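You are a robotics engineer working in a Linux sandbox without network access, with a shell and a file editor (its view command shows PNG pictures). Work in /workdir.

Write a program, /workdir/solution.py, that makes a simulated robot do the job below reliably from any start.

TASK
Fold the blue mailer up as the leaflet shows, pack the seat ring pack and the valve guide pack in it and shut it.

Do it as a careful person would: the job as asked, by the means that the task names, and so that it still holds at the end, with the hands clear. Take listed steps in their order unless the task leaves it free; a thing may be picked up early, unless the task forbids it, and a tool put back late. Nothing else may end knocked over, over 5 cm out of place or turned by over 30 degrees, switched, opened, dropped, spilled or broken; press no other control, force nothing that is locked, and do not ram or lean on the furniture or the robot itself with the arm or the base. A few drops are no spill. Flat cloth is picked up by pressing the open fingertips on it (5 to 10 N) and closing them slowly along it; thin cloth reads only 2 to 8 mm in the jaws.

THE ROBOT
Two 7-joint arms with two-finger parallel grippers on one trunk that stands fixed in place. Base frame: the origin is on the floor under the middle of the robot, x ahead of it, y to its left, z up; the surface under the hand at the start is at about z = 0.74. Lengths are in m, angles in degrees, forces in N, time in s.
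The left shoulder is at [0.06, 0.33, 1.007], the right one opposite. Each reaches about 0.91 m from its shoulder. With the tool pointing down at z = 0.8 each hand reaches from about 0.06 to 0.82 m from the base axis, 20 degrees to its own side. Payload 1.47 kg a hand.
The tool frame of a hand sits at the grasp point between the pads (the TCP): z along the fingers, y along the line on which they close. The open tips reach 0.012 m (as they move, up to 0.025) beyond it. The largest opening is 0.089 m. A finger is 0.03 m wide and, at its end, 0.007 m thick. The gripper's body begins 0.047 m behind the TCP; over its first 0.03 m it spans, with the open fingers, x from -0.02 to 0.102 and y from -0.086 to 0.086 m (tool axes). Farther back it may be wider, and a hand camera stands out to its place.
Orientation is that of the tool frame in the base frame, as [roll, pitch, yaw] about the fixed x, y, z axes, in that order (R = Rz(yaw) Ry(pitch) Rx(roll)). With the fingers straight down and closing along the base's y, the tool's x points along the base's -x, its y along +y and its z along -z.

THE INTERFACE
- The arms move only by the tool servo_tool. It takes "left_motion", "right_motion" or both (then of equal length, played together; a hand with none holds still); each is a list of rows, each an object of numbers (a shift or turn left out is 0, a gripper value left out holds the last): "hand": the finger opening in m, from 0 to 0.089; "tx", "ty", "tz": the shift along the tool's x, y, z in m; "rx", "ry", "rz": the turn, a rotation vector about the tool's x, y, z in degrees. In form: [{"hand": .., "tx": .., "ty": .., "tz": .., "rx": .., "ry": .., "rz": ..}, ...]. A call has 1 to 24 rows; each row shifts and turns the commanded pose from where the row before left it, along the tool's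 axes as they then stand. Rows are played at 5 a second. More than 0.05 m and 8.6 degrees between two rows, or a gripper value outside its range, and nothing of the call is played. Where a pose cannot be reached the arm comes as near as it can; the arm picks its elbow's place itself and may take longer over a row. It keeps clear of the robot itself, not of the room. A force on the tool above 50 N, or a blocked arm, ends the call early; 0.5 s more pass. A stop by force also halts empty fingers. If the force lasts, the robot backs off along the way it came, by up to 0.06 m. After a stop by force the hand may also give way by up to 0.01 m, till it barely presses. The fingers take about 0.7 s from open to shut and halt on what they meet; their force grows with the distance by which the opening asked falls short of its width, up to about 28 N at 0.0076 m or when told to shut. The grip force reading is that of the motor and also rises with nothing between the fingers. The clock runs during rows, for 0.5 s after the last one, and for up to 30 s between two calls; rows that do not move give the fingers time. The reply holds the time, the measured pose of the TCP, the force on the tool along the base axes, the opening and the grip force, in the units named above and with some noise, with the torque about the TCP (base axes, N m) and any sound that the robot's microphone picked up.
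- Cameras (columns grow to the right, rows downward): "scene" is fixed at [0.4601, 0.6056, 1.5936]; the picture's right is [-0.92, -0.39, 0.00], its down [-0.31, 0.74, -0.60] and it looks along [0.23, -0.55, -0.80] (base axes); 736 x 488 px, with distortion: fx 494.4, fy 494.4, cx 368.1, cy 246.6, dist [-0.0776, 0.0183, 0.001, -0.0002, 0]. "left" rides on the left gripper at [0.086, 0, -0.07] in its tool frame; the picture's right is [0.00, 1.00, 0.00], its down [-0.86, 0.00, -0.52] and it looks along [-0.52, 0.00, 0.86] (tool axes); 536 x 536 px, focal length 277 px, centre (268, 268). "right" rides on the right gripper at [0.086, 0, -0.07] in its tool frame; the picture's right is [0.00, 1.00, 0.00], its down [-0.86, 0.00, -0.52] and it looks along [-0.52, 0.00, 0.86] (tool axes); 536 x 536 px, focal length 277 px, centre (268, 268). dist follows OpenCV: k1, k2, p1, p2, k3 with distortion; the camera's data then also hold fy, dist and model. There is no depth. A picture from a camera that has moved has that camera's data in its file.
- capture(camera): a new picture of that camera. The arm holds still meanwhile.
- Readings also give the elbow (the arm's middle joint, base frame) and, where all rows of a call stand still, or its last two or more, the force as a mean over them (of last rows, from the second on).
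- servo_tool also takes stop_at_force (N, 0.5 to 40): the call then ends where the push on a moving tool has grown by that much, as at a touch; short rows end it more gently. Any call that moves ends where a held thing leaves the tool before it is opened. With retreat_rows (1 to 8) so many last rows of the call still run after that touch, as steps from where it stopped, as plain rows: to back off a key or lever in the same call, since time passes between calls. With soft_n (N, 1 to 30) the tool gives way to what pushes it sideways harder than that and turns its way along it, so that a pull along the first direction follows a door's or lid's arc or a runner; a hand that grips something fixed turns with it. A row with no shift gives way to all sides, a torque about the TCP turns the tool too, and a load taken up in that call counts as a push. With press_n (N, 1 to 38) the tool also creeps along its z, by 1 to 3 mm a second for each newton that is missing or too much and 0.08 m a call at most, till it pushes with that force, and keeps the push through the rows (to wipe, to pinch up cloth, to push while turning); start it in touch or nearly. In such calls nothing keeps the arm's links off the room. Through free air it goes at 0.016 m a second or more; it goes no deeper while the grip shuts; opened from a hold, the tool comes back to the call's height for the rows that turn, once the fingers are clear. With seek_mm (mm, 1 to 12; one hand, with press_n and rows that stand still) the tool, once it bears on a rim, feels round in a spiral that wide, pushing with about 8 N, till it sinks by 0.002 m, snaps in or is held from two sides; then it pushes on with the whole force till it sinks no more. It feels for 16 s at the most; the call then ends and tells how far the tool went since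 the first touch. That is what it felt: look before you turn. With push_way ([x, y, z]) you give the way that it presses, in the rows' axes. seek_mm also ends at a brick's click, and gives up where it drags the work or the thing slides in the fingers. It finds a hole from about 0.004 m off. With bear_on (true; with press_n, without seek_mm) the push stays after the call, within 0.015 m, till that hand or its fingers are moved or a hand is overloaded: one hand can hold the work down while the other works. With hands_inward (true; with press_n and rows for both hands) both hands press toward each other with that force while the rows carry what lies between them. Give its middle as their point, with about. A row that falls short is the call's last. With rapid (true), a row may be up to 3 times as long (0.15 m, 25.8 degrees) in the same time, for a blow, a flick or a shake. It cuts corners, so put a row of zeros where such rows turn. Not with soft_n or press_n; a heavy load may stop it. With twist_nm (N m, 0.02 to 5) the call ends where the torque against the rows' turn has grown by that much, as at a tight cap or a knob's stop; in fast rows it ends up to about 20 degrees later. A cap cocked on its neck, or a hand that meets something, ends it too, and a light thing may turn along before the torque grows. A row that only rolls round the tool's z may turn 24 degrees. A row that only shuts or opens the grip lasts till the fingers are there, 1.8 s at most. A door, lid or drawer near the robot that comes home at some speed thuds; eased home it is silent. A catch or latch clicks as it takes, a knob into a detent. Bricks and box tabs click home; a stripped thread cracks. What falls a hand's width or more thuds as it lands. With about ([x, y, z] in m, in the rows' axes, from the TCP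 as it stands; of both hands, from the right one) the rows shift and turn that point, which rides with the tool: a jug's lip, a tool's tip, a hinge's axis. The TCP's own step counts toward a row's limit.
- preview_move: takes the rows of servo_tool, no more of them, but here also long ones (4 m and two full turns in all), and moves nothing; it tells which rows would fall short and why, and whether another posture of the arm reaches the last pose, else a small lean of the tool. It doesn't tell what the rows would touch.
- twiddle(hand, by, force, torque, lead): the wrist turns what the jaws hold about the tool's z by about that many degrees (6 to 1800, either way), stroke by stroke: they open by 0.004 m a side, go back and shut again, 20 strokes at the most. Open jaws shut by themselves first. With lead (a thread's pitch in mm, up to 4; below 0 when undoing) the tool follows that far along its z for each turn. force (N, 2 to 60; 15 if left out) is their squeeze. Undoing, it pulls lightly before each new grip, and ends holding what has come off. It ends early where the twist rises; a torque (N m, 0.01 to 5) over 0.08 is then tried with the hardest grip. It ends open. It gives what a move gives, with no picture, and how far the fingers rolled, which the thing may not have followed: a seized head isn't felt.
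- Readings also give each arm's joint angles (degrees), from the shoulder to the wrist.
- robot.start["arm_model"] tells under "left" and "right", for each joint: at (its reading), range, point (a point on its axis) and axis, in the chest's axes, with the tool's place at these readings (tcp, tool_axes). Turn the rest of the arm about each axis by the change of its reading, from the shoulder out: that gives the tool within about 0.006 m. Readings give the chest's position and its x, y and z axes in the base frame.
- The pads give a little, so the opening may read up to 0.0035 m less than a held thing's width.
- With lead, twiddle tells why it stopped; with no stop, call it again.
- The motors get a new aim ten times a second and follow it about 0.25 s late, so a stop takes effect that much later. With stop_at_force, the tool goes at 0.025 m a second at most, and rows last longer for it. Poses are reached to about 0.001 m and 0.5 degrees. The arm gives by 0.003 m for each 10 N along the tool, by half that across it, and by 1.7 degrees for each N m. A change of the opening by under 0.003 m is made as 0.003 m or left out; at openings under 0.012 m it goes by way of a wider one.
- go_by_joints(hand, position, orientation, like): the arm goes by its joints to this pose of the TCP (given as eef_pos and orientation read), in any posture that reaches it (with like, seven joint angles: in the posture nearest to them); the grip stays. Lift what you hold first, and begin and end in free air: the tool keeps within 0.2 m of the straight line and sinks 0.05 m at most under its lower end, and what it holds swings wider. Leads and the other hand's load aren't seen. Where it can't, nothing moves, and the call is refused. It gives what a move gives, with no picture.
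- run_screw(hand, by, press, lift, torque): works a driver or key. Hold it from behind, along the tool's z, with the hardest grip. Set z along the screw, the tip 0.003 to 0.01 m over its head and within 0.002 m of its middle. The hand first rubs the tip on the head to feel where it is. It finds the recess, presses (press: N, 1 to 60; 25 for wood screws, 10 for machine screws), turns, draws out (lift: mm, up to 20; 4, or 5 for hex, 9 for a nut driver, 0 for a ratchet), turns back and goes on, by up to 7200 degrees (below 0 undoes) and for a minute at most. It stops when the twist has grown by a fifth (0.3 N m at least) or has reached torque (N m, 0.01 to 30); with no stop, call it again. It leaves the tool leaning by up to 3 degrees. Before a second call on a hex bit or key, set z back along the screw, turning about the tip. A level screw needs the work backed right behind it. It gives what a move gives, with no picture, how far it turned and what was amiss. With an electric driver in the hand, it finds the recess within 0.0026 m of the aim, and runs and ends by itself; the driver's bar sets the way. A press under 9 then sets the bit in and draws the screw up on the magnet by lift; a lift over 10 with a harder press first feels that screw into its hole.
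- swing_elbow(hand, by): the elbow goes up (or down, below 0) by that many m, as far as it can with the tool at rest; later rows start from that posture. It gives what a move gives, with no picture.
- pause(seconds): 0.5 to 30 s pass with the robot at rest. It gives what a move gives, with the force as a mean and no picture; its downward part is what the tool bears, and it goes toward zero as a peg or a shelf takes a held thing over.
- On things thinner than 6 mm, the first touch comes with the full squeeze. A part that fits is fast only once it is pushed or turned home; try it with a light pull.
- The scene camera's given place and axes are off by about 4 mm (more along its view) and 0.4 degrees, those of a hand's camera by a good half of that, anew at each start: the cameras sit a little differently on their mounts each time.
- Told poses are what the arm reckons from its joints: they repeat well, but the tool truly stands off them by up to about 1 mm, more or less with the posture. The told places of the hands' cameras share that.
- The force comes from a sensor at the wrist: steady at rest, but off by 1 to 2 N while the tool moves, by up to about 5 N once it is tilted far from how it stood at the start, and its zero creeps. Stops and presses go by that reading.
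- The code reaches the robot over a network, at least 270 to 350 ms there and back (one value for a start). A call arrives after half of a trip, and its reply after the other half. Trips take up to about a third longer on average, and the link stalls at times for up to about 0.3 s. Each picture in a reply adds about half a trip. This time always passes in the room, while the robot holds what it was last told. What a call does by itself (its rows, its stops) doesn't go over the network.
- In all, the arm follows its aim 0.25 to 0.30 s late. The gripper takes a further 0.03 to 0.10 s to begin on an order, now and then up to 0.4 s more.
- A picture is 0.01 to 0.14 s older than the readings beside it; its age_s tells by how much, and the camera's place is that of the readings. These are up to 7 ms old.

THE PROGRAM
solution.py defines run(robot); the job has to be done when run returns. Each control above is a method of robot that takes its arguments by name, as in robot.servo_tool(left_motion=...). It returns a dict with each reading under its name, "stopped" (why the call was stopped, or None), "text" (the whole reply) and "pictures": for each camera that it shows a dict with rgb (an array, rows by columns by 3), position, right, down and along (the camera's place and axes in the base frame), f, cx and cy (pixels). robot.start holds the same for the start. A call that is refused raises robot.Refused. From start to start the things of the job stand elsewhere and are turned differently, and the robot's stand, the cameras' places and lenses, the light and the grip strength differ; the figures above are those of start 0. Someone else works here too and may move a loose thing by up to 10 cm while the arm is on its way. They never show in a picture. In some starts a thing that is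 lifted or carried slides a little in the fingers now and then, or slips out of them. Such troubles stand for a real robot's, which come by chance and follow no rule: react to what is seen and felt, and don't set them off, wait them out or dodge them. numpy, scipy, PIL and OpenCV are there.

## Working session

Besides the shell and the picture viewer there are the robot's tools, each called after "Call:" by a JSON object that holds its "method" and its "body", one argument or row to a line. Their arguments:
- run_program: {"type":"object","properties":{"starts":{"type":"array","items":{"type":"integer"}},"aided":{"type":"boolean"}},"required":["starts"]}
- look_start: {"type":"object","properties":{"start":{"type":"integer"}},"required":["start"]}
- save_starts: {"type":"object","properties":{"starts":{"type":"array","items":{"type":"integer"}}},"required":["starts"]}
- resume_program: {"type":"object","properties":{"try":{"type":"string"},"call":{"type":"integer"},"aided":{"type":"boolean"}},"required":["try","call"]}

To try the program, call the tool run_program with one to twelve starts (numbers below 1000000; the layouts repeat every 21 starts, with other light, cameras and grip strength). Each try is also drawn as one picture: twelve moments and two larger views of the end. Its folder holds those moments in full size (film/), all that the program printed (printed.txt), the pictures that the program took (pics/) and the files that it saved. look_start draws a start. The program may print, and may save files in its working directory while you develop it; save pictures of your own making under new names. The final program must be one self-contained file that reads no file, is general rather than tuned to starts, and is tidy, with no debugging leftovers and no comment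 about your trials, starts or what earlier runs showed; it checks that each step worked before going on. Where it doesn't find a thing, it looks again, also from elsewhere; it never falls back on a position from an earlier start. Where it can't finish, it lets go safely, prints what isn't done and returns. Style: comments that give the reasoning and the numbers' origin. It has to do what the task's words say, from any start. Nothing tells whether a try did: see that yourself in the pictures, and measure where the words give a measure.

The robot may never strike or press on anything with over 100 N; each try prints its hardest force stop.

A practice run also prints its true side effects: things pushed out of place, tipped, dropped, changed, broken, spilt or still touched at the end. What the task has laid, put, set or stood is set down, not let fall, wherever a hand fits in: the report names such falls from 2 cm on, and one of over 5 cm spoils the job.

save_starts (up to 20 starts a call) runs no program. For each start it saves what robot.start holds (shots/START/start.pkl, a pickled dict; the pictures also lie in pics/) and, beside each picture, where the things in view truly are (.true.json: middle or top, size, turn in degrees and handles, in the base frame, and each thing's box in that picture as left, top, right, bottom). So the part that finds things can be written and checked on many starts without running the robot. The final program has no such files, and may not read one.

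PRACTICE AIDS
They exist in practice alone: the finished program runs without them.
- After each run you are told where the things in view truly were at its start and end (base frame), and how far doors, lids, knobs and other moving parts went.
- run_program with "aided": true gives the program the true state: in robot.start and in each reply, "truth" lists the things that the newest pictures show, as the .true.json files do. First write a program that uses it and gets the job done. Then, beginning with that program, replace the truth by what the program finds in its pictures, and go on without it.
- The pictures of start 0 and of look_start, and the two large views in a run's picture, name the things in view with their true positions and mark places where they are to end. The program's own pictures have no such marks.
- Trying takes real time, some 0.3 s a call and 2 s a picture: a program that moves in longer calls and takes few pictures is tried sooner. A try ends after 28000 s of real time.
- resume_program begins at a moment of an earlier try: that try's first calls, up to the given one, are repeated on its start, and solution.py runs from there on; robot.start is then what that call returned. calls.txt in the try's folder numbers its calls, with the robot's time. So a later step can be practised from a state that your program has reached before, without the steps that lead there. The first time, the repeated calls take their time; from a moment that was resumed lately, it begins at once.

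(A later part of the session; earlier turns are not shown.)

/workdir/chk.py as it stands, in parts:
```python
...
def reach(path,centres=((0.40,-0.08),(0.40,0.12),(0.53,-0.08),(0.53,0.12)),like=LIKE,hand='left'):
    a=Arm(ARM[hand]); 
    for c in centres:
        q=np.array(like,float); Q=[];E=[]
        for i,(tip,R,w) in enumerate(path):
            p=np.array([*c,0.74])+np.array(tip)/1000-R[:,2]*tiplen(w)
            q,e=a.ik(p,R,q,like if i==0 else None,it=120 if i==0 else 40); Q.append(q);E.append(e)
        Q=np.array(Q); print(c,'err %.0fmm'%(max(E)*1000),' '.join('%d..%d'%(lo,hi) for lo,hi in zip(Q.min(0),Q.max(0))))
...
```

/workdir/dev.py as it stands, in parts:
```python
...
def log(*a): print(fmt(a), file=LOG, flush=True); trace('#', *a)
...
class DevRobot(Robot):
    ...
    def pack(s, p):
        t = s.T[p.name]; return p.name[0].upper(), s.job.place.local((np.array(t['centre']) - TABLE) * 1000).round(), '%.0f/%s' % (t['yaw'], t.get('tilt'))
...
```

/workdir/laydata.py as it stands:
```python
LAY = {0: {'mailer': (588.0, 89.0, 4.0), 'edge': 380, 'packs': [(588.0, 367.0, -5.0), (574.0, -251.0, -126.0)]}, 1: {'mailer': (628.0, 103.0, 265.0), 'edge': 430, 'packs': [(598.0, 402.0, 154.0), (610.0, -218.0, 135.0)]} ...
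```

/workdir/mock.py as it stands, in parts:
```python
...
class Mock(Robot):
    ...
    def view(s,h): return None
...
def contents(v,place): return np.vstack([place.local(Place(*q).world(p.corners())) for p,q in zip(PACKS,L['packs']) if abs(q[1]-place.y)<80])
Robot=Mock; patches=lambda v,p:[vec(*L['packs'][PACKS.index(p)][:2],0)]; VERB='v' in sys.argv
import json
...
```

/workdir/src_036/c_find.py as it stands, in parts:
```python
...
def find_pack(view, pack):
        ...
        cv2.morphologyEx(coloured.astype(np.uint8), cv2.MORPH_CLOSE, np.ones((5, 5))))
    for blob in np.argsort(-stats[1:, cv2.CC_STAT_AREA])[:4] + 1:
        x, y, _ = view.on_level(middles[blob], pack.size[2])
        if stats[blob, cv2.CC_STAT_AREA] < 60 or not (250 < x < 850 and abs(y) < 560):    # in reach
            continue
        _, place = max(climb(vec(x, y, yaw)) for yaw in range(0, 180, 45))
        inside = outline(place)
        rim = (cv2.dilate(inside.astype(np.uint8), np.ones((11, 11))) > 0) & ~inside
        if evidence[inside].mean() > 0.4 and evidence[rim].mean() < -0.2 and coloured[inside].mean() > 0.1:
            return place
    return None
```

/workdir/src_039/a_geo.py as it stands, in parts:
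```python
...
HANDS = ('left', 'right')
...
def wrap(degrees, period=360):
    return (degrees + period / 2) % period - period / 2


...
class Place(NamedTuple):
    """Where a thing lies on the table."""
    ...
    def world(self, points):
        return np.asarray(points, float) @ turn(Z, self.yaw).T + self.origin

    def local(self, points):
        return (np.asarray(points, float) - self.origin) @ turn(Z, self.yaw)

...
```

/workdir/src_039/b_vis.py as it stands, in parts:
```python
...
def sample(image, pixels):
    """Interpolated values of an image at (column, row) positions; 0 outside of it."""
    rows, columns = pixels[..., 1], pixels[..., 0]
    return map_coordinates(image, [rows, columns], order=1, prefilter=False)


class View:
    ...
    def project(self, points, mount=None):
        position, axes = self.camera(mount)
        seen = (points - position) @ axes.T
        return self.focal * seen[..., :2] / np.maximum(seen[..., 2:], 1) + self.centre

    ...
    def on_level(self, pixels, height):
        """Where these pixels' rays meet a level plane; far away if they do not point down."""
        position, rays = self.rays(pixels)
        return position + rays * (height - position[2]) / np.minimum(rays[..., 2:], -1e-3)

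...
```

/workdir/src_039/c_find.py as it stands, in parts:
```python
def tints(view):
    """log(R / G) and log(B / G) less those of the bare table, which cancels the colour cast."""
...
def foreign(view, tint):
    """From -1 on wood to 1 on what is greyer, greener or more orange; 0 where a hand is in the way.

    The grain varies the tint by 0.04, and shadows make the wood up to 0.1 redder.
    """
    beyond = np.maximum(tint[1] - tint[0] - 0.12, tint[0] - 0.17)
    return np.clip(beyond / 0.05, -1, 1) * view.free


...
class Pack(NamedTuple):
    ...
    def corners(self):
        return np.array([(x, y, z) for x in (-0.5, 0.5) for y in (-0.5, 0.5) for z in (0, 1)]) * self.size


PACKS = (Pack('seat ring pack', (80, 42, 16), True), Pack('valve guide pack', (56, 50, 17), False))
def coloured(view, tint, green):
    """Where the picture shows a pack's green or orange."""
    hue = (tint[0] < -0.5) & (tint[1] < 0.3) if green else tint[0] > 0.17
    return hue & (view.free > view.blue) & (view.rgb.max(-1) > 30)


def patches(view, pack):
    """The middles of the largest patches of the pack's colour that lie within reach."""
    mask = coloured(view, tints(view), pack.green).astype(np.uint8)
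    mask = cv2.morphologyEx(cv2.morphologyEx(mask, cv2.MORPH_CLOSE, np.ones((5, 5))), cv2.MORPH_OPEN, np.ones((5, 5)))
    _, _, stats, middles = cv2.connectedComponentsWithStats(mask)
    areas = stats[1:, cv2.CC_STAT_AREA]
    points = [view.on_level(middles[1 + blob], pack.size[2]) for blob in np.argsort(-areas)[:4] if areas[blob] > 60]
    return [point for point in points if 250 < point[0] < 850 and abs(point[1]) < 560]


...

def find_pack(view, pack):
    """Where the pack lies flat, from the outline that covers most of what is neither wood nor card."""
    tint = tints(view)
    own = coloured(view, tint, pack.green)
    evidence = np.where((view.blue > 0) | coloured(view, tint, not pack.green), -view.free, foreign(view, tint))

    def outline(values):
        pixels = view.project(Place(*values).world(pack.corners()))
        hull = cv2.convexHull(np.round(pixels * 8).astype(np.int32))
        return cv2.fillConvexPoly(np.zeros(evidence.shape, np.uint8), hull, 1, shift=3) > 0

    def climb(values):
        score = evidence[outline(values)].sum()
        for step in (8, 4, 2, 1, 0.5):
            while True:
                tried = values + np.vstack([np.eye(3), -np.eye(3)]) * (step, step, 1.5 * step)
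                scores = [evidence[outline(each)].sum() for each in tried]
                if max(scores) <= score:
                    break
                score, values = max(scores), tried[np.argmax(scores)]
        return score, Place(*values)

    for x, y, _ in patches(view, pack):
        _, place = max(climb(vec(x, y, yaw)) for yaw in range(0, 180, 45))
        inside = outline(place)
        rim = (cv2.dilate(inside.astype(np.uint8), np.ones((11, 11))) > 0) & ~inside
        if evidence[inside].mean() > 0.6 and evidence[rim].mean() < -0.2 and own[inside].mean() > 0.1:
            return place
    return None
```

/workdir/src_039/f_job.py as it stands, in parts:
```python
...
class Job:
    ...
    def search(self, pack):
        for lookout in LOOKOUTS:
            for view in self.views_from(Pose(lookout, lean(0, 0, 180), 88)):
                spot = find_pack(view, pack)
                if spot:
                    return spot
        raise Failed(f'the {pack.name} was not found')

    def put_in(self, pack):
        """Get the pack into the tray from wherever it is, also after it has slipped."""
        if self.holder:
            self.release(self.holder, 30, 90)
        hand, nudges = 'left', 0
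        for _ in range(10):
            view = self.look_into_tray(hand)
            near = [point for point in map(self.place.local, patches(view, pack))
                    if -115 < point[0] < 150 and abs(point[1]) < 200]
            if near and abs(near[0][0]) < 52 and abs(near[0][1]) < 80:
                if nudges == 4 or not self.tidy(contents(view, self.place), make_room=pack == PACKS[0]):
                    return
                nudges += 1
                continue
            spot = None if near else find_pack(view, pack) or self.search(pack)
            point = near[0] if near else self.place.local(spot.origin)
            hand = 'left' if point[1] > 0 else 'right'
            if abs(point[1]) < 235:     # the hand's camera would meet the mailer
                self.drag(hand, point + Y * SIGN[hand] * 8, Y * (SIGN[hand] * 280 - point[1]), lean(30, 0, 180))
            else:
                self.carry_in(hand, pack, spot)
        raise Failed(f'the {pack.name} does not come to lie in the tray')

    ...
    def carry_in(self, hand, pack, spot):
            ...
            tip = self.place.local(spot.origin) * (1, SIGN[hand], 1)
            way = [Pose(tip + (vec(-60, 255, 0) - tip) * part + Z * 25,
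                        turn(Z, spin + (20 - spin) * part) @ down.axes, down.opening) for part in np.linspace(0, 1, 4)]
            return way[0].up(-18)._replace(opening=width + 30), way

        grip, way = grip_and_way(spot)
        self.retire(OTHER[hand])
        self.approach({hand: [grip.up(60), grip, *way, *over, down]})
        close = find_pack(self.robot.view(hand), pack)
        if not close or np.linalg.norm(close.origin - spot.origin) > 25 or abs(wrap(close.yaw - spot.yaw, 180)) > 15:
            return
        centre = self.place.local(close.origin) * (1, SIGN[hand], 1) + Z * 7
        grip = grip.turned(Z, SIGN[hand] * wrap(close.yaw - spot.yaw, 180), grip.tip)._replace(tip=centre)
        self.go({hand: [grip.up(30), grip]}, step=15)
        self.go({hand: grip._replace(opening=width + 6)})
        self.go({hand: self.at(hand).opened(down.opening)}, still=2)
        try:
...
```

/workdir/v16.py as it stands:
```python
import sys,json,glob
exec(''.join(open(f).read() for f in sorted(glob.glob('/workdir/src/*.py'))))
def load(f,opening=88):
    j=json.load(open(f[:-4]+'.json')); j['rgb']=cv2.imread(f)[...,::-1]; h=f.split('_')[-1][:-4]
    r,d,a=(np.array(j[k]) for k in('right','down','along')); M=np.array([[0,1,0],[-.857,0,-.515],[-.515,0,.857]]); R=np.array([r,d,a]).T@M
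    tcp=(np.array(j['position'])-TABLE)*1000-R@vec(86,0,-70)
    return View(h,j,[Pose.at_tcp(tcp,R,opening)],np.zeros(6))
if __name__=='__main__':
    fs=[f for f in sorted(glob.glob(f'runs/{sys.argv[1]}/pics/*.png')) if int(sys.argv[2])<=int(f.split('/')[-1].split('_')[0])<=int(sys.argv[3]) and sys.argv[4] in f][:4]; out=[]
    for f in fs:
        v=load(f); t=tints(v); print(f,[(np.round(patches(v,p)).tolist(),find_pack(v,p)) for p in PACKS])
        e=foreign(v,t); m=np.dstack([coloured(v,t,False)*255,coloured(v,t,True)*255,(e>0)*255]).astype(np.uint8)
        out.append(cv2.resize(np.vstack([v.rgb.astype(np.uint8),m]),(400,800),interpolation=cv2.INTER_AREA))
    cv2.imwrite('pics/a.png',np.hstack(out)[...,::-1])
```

View /workdir/pics/a.png

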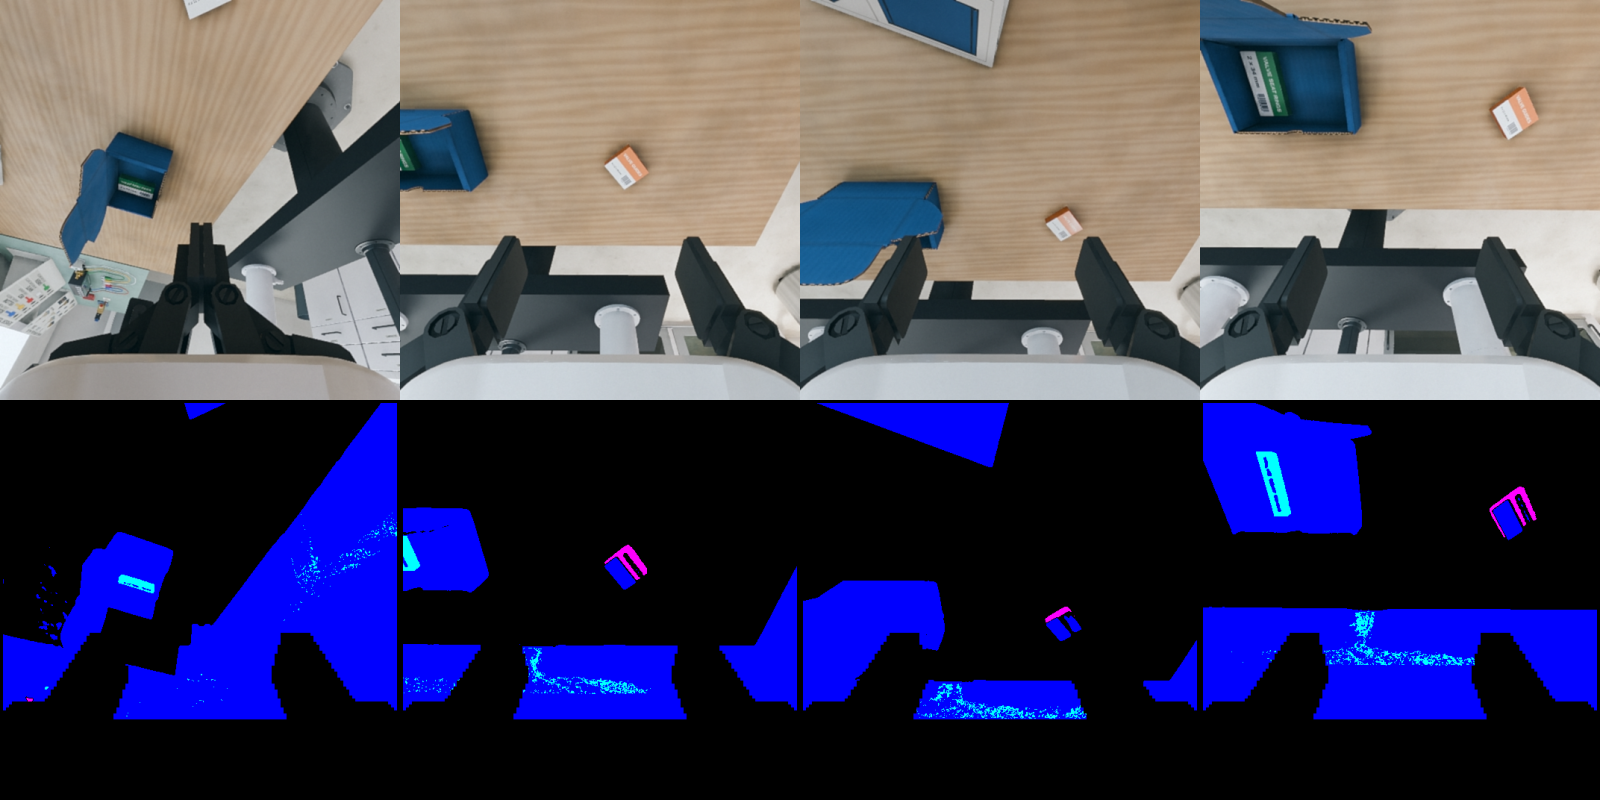

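```bash
cd /workdir && cat > v17.py <<'E'
exec(open('v16.py').read().split("if __name__")[0]); exec(open('laydata.py').read())
for f,k in (('runs/039_start10/pics/364_right.png',10),('runs/039_start10/pics/372_right.png',10),('runs/039_start10/pics/379_right.png',10)):
    v=load(f); t=tints(v); P=Place(*LAY[k]['packs'][1]); pk=PACKS[1]
    g=np.stack(np.meshgrid(np.linspace(-24,24,9),np.linspace(-21,21,9),[17]),-1).reshape(9,9,3); px=v.project(P.world(g))
    print(np.round(np.stack([sample(t[0],px).mean(1),sample(t[1],px).mean(1),sample(v.rgb[...,0],px).mean(1)/100]),2))
    r,c=np.nonzero(v.free>v.blue); x,y,_=v.on_level(np.stack([c,r],-1),0).T; w=(abs(x-590)<180)&(abs(y+250)<200)&(np.hypot(x-P.x,y-P.y)>45)&(y<-100)
    print(' wood',[np.round(np.percentile(a[r[w],c[w]],[0.5,50,99.5]),2) for a in (t[0],t[1],t[0]+t[1],t[1]-t[0],v.rgb[...,0])])
E
python3 v17.py
```

```text
[[-0.15 -0.15 -0.15 -0.15  0.12  0.22  0.05  0.19  0.21]
 [ 0.19  0.19  0.19  0.19  0.   -0.1   0.06 -0.06 -0.09]
 [ 2.15  2.01  2.01  2.15  2.1   2.19  2.22  2.15  2.19]]
 wood [array([-0.03,  0.  ,  0.04]), array([-0.07,  0.  ,  0.04]), array([-0.05,  0.  ,  0.02]), array([-0.1 ,  0.  ,  0.07]), array([133., 177., 191.])]
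[[-0.15 -0.15 -0.15 -0.14  0.04  0.05 -0.03 -0.02 -0.02]
 [ 0.19  0.19  0.19  0.19  0.09  0.08  0.13  0.13  0.13]
 [ 2.03  1.93  1.95  2.09  2.02  2.08  2.13  2.1   2.15]]
 wood [array([-0.03,  0.  ,  0.04]), array([-0.07, -0.  ,  0.03]), array([-0.05,  0.  ,  0.02]), array([-0.1 , -0.01,  0.05]), array([133., 167., 180.])]
[[-0.15 -0.15 -0.14 -0.14  0.14  0.19  0.02  0.18  0.19]
 [ 0.19  0.19  0.19  0.19 -0.01 -0.06  0.08 -0.05 -0.06]
 [ 2.18  2.06  2.06  2.21  2.17  2.22  2.24  2.21  2.21]]
 wood [array([-0.03, -0.  ,  0.04]), array([-0.07,  0.  ,  0.04]), array([-0.05,  0.  ,  0.02]), array([-0.11,  0.  ,  0.07]), array([125., 183., 196.])]
```

```bash
cd /workdir && python3 - <<'E'
p='src/c_find.py'; s=open(p).read()
s=s.replace('''    """From -1 on wood to 1 on what is greyer, greener or more orange; 0 where a hand is in the way.

    The grain varies the tint by 0.04, and shadows make the wood up to 0.1 redder.
    """
    beyond = np.maximum(tint[1] - tint[0] - 0.12, tint[0] - 0.17)
''','''    """From -1 on wood to 1 on what is greyer, more orange or pinker; 0 where a hand is in the way.

    The grain varies the tint by 0.04, and shadows make the wood up to 0.1 redder and less blue.
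    Glare turns orange pink.
    """
    beyond = np.max([tint[1] - tint[0] - 0.12, tint[0] - 0.17, tint[0] + tint[1] - 0.06], axis=0)
''')
s=s.replace('''    hue = (tint[0] < -0.5) & (tint[1] < 0.3) if green else tint[0] > 0.17
    return hue & (view.free > view.blue) & (view.rgb.max(-1) > 30)
''','''    orange = (tint[0] > 0.17) | (tint[0] > -0.06) & (tint[0] + tint[1] > 0.08)
    hue = (tint[0] < -0.5) & (tint[1] < 0.3) if green else orange
    return hue & (view.free > view.blue) & (view.rgb.max(-1) > 30)
''')
s=s.replace('''def patches(view, pack):
    """The middles of the largest patches of the pack's colour that lie within reach."""''','''def patches(view, pack, edge):
    """The middles of the largest patches of the pack's colour that lie on the table within reach."""''')
s=s.replace('''    points = [view.on_level(middles[1 + blob], pack.size[2]) for blob in np.argsort(-areas)[:4] if areas[blob] > 60]
    return [point for point in points if 250 < point[0] < 850 and abs(point[1]) < 560]
''','''    points = [view.on_level(middles[1 + blob], pack.size[2]) for blob in np.argsort(-areas) if areas[blob] > 60]
    return [point for point in points if 0 < edge.local(point)[0] < 430 and abs(point[1]) < 560][:4]
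''')
s=s.replace("def find_pack(view, pack):","def find_pack(view, pack, edge):").replace("in patches(view, pack):","in patches(view, pack, edge):")
s=s.replace("evidence[inside].mean() > 0.6 and","evidence[inside].mean() > 0.4 and")
open(p,'w').write(s)
p='src/f_job.py'; s=open(p).read()
s=s.replace("find_pack(view, pack)","find_pack(view, pack, self.edge)").replace("patches(view, pack))","patches(view, pack, self.edge))").replace("find_pack(self.robot.view(hand), pack)","find_pack(self.robot.view(hand), pack, self.edge)")
s=s.replace("if -115 < point[0] < 150 and","if abs(point[0]) < 150 and")
open(p,'w').write(s)
p='mock.py'; s=open(p).read()
s=s.replace("lambda v,p:","lambda v,p,e:"); open(p,'w').write(s)
E
cat > v18.py <<'E'
exec(open('v16.py').read().split("if __name__")[0]); exec(open('laydata.py').read())
import re,os
tot=np.zeros(4,int)
for d in sorted(sum((glob.glob(f'runs/{r}*') for r in sys.argv[1:]),[])):
    k=int(d.split('start')[1])%21; L=LAY[k]; edge=Place(L['edge'],0,0); log=open(d+'/log.txt').read()
    # capture order -> call number
    caps=[int(l.split()[0]) for l in open(d+'/calls.txt') if 'capture' in l]; fs=[f for f in sorted(glob.glob(d+'/pics/*.png')) if not f.split('/')[-1].startswith('000')]
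    ends=[int(m[1]) if (m:=re.search(r'carry_in (\d+) '+h,log)) else 999 for h in HANDS]
    for n,f in zip(caps,fs):
        if 'scene' in f: continue
        j=json.load(open(f[:-4]+'.json'))
        if j['along'][2]>-0.8 or j['position'][2]<0.86: continue
        v=load(f)
        for i,pk in enumerate(PACKS):
            if n>ends[i]+7: continue
            P=Place(*L['packs'][i]); vis=sample(v.free,v.project(P.world(pk.corners()))).min()>0.9
            try: g=find_pack(v,pk,edge)
            except Failed: g=None
            e=g and (np.linalg.norm(g.origin-P.origin),abs(wrap(g.yaw-P.yaw,180)))
            bad=g and (e[0]>8 or e[1]>8); tot+=(vis,vis and g is not None,bool(bad),1)
            if bad or vis and not g: print(f[5:],n,pk.name[:4],'vis' if vis else '',e and np.round(e),'range %.0f'%np.linalg.norm(v.told-P.origin))
print(tot)
E
head -12 runs/039_start10/calls.txt | cut -c1-100; ls runs/039_start10/pics | head -12; time python3 v18.py 039
```

```text
1 0.2 s capture
2 0.7 s capture
3 6.2 s go_by_joints
4 11.2 s go_by_joints
5 13.2 s go_by_joints
6 15.9 s go_by_joints
7 17.0 s servo_tool
8 17.4 s capture
9 17.8 s capture
10 25.8 s go_by_joints
11 28.5 s go_by_joints
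12 30.5 s go_by_joints
000_left.json
000_left.png
000_right.json
000_right.png
000_scene.json
000_scene.png
001_left.json
001_left.png
002_right.json
002_right.png
010_left.json
010_left.png
039_start1/pics/001_left.png 1 seat vis None range 514
039_start1/pics/068_right.png 52 valv  [ 4. 88.] range 259
039_start1/pics/183_left.png 148 valv vis [11.  1.] range 529
039_start1/pics/226_right.png 187 seat vis None range 564
039_start10/pics/001_left.png 1 seat vis None range 412
039_start10/pics/160_right.png 129 seat vis [9. 0.] range 522
039_start10/pics/201_left.png 166 valv vis None range 544
039_start10/pics/245_left.png 206 seat  [31. 88.] range 293
039_start10/pics/318_left.png 274 valv  [ 1. 89.] range 475
039_start10/pics/339_left.png 294 valv  [ 1. 90.] range 477
039_start13/pics/048_left.png 37 seat  [26. 86.] range 235
039_start13/pics/196_right.png 161 seat vis [14.  2.] range 533
039_start13/pics/278_left.png 236 seat  [26. 86.] range 299
039_start13/pics/310_left.png 266 valv  [12. 80.] range 485
039_start13/pics/323_left.png 278 valv  [ 7. 88.] range 482
039_start13/pics/345_left.png 299 valv  [12. 79.] range 485
039_start13/pics/363_left.png 316 valv  [ 9. 85.] range 484
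039_start18/pics/026_right.png 20 valv  [ 5. 89.] range 241
039_start18/pics/040_left.png 31 seat  [26. 88.] range 249
039_start18/pics/047_left.png 37 seat  [26. 89.] range 247
039_start18/pics/048_right.png 38 valv  [ 5. 90.] range 247
039_start18/pics/064_right.png 50 valv  [ 5. 90.] range 220
039_start18/pics/066_left.png 52 seat  [58. 34.] range 207
039_start18/pics/292_right.png 249 valv  [13.  0.] range 298
039_start18/pics/323_left.png 278 valv  [9. 0.] range 454
039_start18/pics/336_left.png 290 valv  [8. 1.] range 453
039_start18/pics/341_left.png 295 valv  [8. 0.] range 454
039_start19/pics/001_left.png 1 seat vis None range 535
039_start19/pics/042_right.png 32 valv  [ 1. 88.] range 254
039_start19/pics/057_left.png 43 seat  [10. 18.] range 228
039_start19/pics/060_left.png 46 seat  [42. 74.] range 221
039_start19/pics/160_left.png 128 valv  [14.  2.] range 531
039_start8/pics/001_left.png 1 seat vis None range 428
039_start8/pics/026_left.png 20 seat  [28. 90.] range 364
039_start8/pics/036_right.png 28 valv  [ 5. 89.] range 223
039_start8/pics/044_left.png 34 seat  [257.  54.] range 347
039_start8/pics/045_right.png 35 valv  [ 3. 86.] range 229
039_start8/pics/052_left.png 40 seat  [ 9. 11.] range 333
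[ 46  40  32 328]
real	0m47.576s
user	1m3.646s
sys	0m1.996s
```

```bash
cd /workdir && cat > v17.py <<'E'
exec(open('v16.py').read().split("if __name__")[0]); exec(open('laydata.py').read())
out=[]
for f,k in (('runs/039_start10/pics/001_left.png',10),('runs/039_start1/pics/001_left.png',1),('runs/039_start8/pics/001_left.png',8),('runs/039_start19/pics/001_left.png',19)):
    v=load(f); t=tints(v); P=Place(*LAY[k]['packs'][0]); pk=PACKS[0]
    g=np.stack(np.meshgrid(np.linspace(-36,36,9),np.linspace(-18,18,9),[17]),-1).reshape(9,9,3); px=v.project(P.world(g))
    print(np.round(np.stack([sample(t[0],px).mean(1),sample(t[1],px).mean(1),sample(v.rgb[...,1],px).mean(1)/100]),2), patches(v,pk,Place(330,0,0)))
    c=px.mean((0,1)).astype(int); m=np.dstack([coloured(v,t,False)*255,coloured(v,t,True)*255,(foreign(v,t)>0)*255]).astype(np.uint8)
    out.append(np.vstack([cv2.resize(cv2.getRectSubPix(i,(100,100),tuple(map(float,c))),(300,300),interpolation=cv2.INTER_NEAREST) for i in (v.rgb.astype(np.uint8),m)]))
cv2.imwrite('pics/a.png',np.hstack(out)[...,::-1])
E
python3 v17.py
```

```text
[[-0.12 -0.13 -0.13 -0.13 -0.19 -0.43 -0.32 -0.31 -0.42]
 [ 0.14  0.16  0.16  0.16  0.12 -0.    0.05  0.06  0.01]
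 [ 2.31  2.24  2.01  2.22  2.24  1.81  1.94  1.98  1.82]] [array([496.7801891, 245.4799795,  16.       ])]
[[-0.15 -0.16 -0.16 -0.18 -0.31 -0.37 -0.3  -0.37 -0.43]
 [ 0.18  0.19  0.19  0.17  0.1   0.07  0.11  0.06  0.03]
 [ 2.05  1.92  1.92  2.06  1.65  1.61  1.8   1.61  1.59]] []
[[-0.19 -0.16 -0.16 -0.16 -0.19 -0.4  -0.39 -0.31 -0.41]
 [ 0.15  0.18  0.19  0.18  0.16  0.05  0.05  0.1   0.05]
 [ 1.83  1.9   1.65  1.82  1.98  1.49  1.52  1.73  1.52]] []
[[-0.14 -0.15 -0.15 -0.16 -0.25 -0.33 -0.26 -0.3  -0.34]
 [ 0.16  0.17  0.17  0.16  0.11  0.07  0.11  0.08  0.05]
 [ 2.07  1.95  1.91  2.06  1.8   1.7   1.92  1.75  1.72]] []
```

View /workdir/pics/a.png

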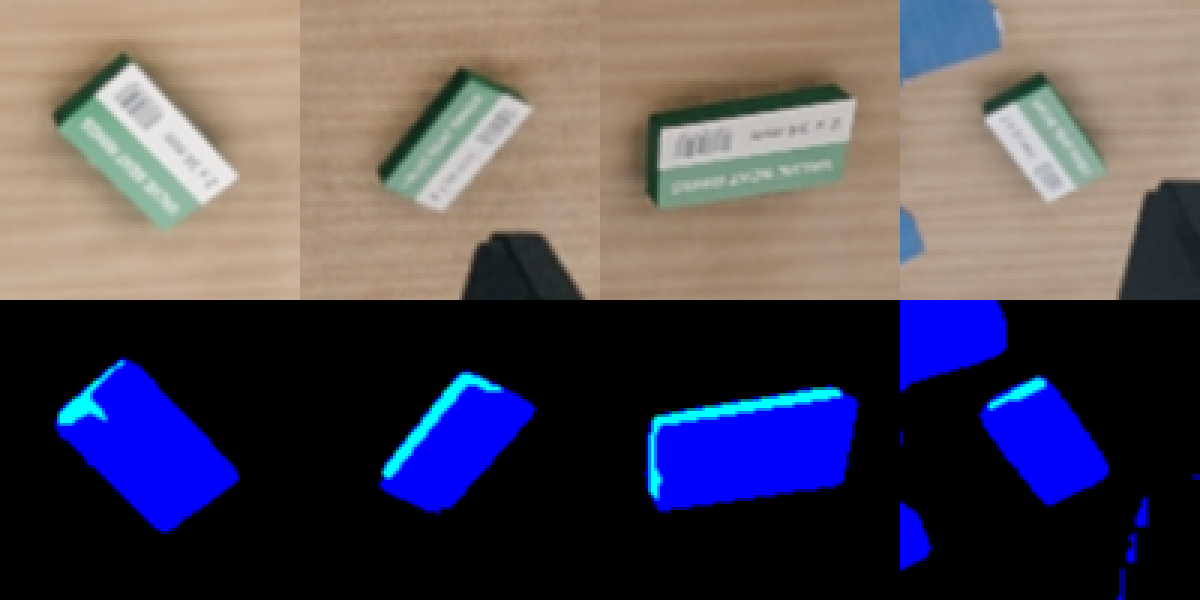

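```bash
cd /workdir; ls; wc -l src/*.py; cat mk.py; cat dev.py
```

```text
__pycache__
ba.pkl
chk.py
dev.py
flat.pkl
geo.py
lay.py
laydata.py
lg.py
lib0.py
lib1.py
lib2.py
mk.py
mk.sh
mock.py
ops.py
ortho.py
ov.py
pics
prof.py
runs
sh.sh
shots
solution.py
src
src_036
src_039
start0
t1.py
t2.py
t3.py
t4.py
t5.py
t6.py
tr.sh
v0.py
v1.py
v10.py
v11.py
v12.py
v13.py
v14.py
v15.py
v16.py
v17.py
v18.py
v2.py
v3.py
v4.py
v5.py
v6.py
v7.py
v8.py
v9.py
  204 src/a_geo.py
  266 src/b_vis.py
  106 src/c_find.py
  172 src/d_robot.py
  110 src/e_poses.py
  610 src/f_job.py
 1468 total
"usage: mk.py [final] [truth=1] [stop=N] [tries=N] [from=RUN:STEP]"
import sys,glob,pickle,base64,py_compile
A=dict(a.split('=') if '=' in a else (a,1) for a in sys.argv[1:])
s=''.join(open(f).read() for f in sorted(glob.glob('/workdir/src/*.py')))
if 'final' not in A:
    state='None'
    if 'from' in A:
        r,i=A['from'].split(':'); f=glob.glob(f'/workdir/runs/{r}*/state_{int(i):02d}.pkl')[0]; b=open(f,'rb').read()
        state='pickle.loads(base64.b64decode(%r))'%base64.b64encode(b); print(f,'call',pickle.loads(b)['n'])
    s+=open('/workdir/dev.py').read()+f"\nUSE_TRUTH={A.get('truth',0)}\nSTOP={A.get('stop',99)}\nTRIES={A.get('tries',3)}\nSTATE={state}\nDROPS=[{A.get('drops','')}]\n"
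open('/workdir/solution.py','w').write(s); py_compile.compile('/workdir/solution.py',doraise=True)


# ---- practice instrumentation
import pickle, inspect, traceback, base64, time
LOG, TRACE = open('log.txt', 'w'), open('trace.txt', 'w')
def fmt(a): return ' '.join(str(np.round(x, 1).tolist()) if isinstance(x, (np.ndarray, tuple, float)) else str(x) for x in a)
def trace(*a): print(fmt(a), file=TRACE, flush=True)
def log(*a): print(fmt(a), file=LOG, flush=True); trace('#', *a)
def short(n): return ''.join(w[0] for w in n.replace('lid', 'D').split()).upper() if ' ' in n else n
def panel_name(n):
    n = n[12:].replace('lid wing', 'wing').replace('wall top', 'top').replace(' wall', '').replace(' flap', '')
    return n if n in PANELS else None
class DevRobot(Robot):
    def __init__(s, api):
        s.n = 0; s.T = {}; s.fresh = set(); s.job = None
        if 'arm_model' not in api.start: api.start['arm_model'] = STATE['arm_model']
        if 'left_eef_pos' not in api.start:
            api.start.update(api.pause(seconds=0.5)); s.n += 1
        super().__init__(api)
    def call(s, control, **k):
        try: r = super().call(control, **k)
        except Failed as f: log('REFUSED', control, f); raise
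        s.n += 1
        for t in r.get('truth', []): s.T[t['name']] = t; s.fresh.add(t['name'])
        extra = [l for l in r['text'].split('\n') if not l.startswith(('t:', 'left_', 'right_', 'chest', 'stops so far')) and 'joints allow' not in l]
        if extra and control != 'capture' and 'as much as was asked' not in r['text']: log('   !', s.n, ' | '.join(extra)[:200].replace('; the commanded pose is now the measured one', ''))
        if control != 'capture':
            fr = [f for f in inspect.stack(0) if f.function not in ('call', 'play', 'move', 'go', 'hop', 'wait', 'lower')][0]
            P = s.job.place; o = []
            for h in HANDS:
                if h + '_motion' in k or k.get('hand') == h or np.linalg.norm(s.force(h)) > 5:
                    o += [h[0].upper(), P.local(s.measured(h).tip), 'w%.1f' % s.width(h), s.force(h) @ turn(Z, P.yaw)]
                    o += [str(np.round(r[h + '_joint angles']).astype(int).tolist()).replace(' ', '')]
            tp, ta = s.truth()
            trace(s.n, 't%.0f' % r['t'], fr.function, *o, *(['B', P.local(tp.origin)[:2], '%.0f/%g' % (wrap(tp.yaw - P.yaw), s.T['blue mailer']['tilt'])] if tp else []),
                  *['%s=%.0f' % (short(n), a) for n, a in ta.items() if abs(a - (s.job.angles[n] if n in s.job.locked else 0)) > 2.5],
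                  *(x for p in PACKS if p.name in s.T and fr.function in ('carry_in', 'drag', 'put_in', 'tidy') for x in s.pack(p)))
        return r
    def pack(s, p):
        t = s.T[p.name]; return p.name[0].upper(), s.job.place.local((np.array(t['centre']) - TABLE) * 1000).round(), '%.0f/%s' % (t['yaw'], t.get('tilt'))
    def truth(s):
        t = s.T.get('blue mailer')
        return (t and Place(t['centre'][0] * 1000, t['centre'][1] * 1000, wrap(t['yaw'] + 90)),
                {panel_name(n): t['now'] for n, t in s.T.items() if n.startswith('blue mailer ') and panel_name(n)})
    def view(s, hand):
        v = super().view(hand)
        v.raw = (hand, {**s.reply['pictures'][hand], 'rgb': None}, [tuple(s.measured(h)) for h in HANDS], s.n, s.reply['pictures'][hand]['rgb'])
        return v
    def take_bearing(s, hand):
        a = s.aim[hand]; super().take_bearing(hand); d = s.aim[hand].tcp - a.tcp
        if 2 < np.linalg.norm(d) < 30: trace('   bearing', hand, d)
class DevJob(Job):
    def fit(s, views, scan=None, calibrate=False):
        before = (tuple(s.place), dict(s.angles)); tp, ta = s.robot.truth(); t0 = time.time(); err = None
        try: super().fit(views, scan, calibrate)
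        except Failed as f: err = f
        who = [f.function for f in inspect.stack(0) if f.function not in ('fit', 'look', 'look_at_edge')][0]
        pickle.dump(dict(views=[v.raw for v in views], mounts={h: m.copy() for h, m in s.robot.mounts.items()}, before=before, after=(tuple(s.place), dict(s.angles)), scan=scan, locked=set(s.locked),
                         truth=(tp and tuple(tp), ta), who=who), open('fit_%03d.pkl' % s.robot.n, 'wb'))
        c, e = agreement(views, s.place, s.angles)
        log('  fit', s.robot.n, who, 'FAIL' if err else '', '%d/%d' % (c, e), *(['err', s.place.local(tp.origin)[:2], float(wrap(tp.yaw - s.place.yaw))] if tp else [np.array(s.place)]),
            *['%s=%.0f' % (short(n), a) + ('(%.0f)' % ta[n] if n in ta and abs(ta[n] - a) > 2.5 else '') for n, a in s.angles.items() if n not in s.locked], *([m for m in s.robot.mounts.values()] if calibrate else []))
        if USE_TRUTH and tp:
            if err or np.linalg.norm(tp.origin - s.place.origin) > 2.5 or abs(wrap(tp.yaw - s.place.yaw)) > 2: s.place = tp; log('   truth place used')
            for n in (set(s.angles) | set(scan or ())) - s.locked:
                if n in ta and abs(ta[n] - s.angles.get(n, 0)) > 4: s.angles[n] = ta[n]
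        elif err: raise err
    def true_packs(s): return [x for p in PACKS if p.name in s.robot.T for x in s.robot.pack(p)]
    def tidy(s, points, make_room):
        log('  tidy', s.robot.n, points.min(0)[:2], points.max(0)[:2], 'true', *s.true_packs()); return super().tidy(points, make_room)
    def carry_in(s, hand, pack, spot):
        log('  carry_in', s.robot.n, hand, s.place.local(spot.origin)[:2], float(spot.yaw), 'true', *s.true_packs()); s.stage = 0; super().carry_in(hand, pack, spot)
    def drag(s, hand, point, shift, *a, **k):
        log('  drag', s.robot.n, hand, point, shift, 'true', *s.true_packs()); super().drag(hand, point, shift, *a, **k)
    def go(s, ways, frame=None, **k):
        if k.get('holding') and DROPS:
            s.stage += 1; (hand, way), = ways.items()
            if s.stage == 3:
                part = DROPS.pop(0)
                if part is not None:
                    i = min(int(part), 1); super().go({hand: way[:i + 1] + [Robot.between(way[i], way[i + 1], part - i)]})
                    log('  INJECTED DROP', s.at(hand).tip); super().go({hand: s.at(hand).opened(70)}, still=3); super().go({hand: s.at(hand).opened(30)}, still=1); raise Stopped('dropped')
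        super().go(ways, frame, **k)
    def clear_hands(s):
        log('  clear_hands', s.robot.n, repr(sys.exc_info()[1])); super().clear_hands()
import sys
_init = Failed.__init__
def _noted(s, *a):
    _init(s, *a)
    if not isinstance(s, Stopped) or 'stopped in' not in a[0]: log('  FAILED:', *a)
Failed.__init__ = _noted
Robot = DevRobot
def run(robot):
    job = DevJob(robot); job.robot.job = job; begin = 0
    if STATE:
        begin = STATE['index']; job.place = Place(*STATE['place']); job.edge = Place(*STATE['edge']); job.robot.n += STATE['n']
        for k in ('angles', 'locked', 'room', 'holder'): setattr(job, k, STATE[k])
        job.free_side = STATE.get('free_side')
        for h in HANDS:
            job.robot.mounts[h][:] = STATE['mounts'][h]; job.robot.aim[h] = Pose(*STATE['aim'][h])
    try:
        for index, (what, *step) in enumerate(job.plan()):
            if index < begin: continue
            if index >= STOP: break
            if index: pickle.dump(dict(index=index, n=job.robot.n, place=tuple(job.place), edge=tuple(job.edge), angles=job.angles, locked=job.locked, room=job.room, holder=job.holder, free_side=job.free_side, mounts=job.robot.mounts,
                             aim={h: tuple(p) for h, p in job.robot.aim.items()}, arm_model=robot.start['arm_model']), open('state_%02d.pkl' % index, 'wb'))
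            log('STEP', index, what, 'call', job.robot.n, 't%.0f' % job.robot.reply['t'])
            try: job.attempt(*step)
            except Failed as failure:
                print(f'Not done, from {what} on: {failure}.'); break
        if STOP > 50:
            try: job.clear_hands()
            except Failed: pass
    except Exception: log(traceback.format_exc()); print('CRASH')
    log('END', job.robot.n, 't%.0f' % job.robot.reply['t'])
```

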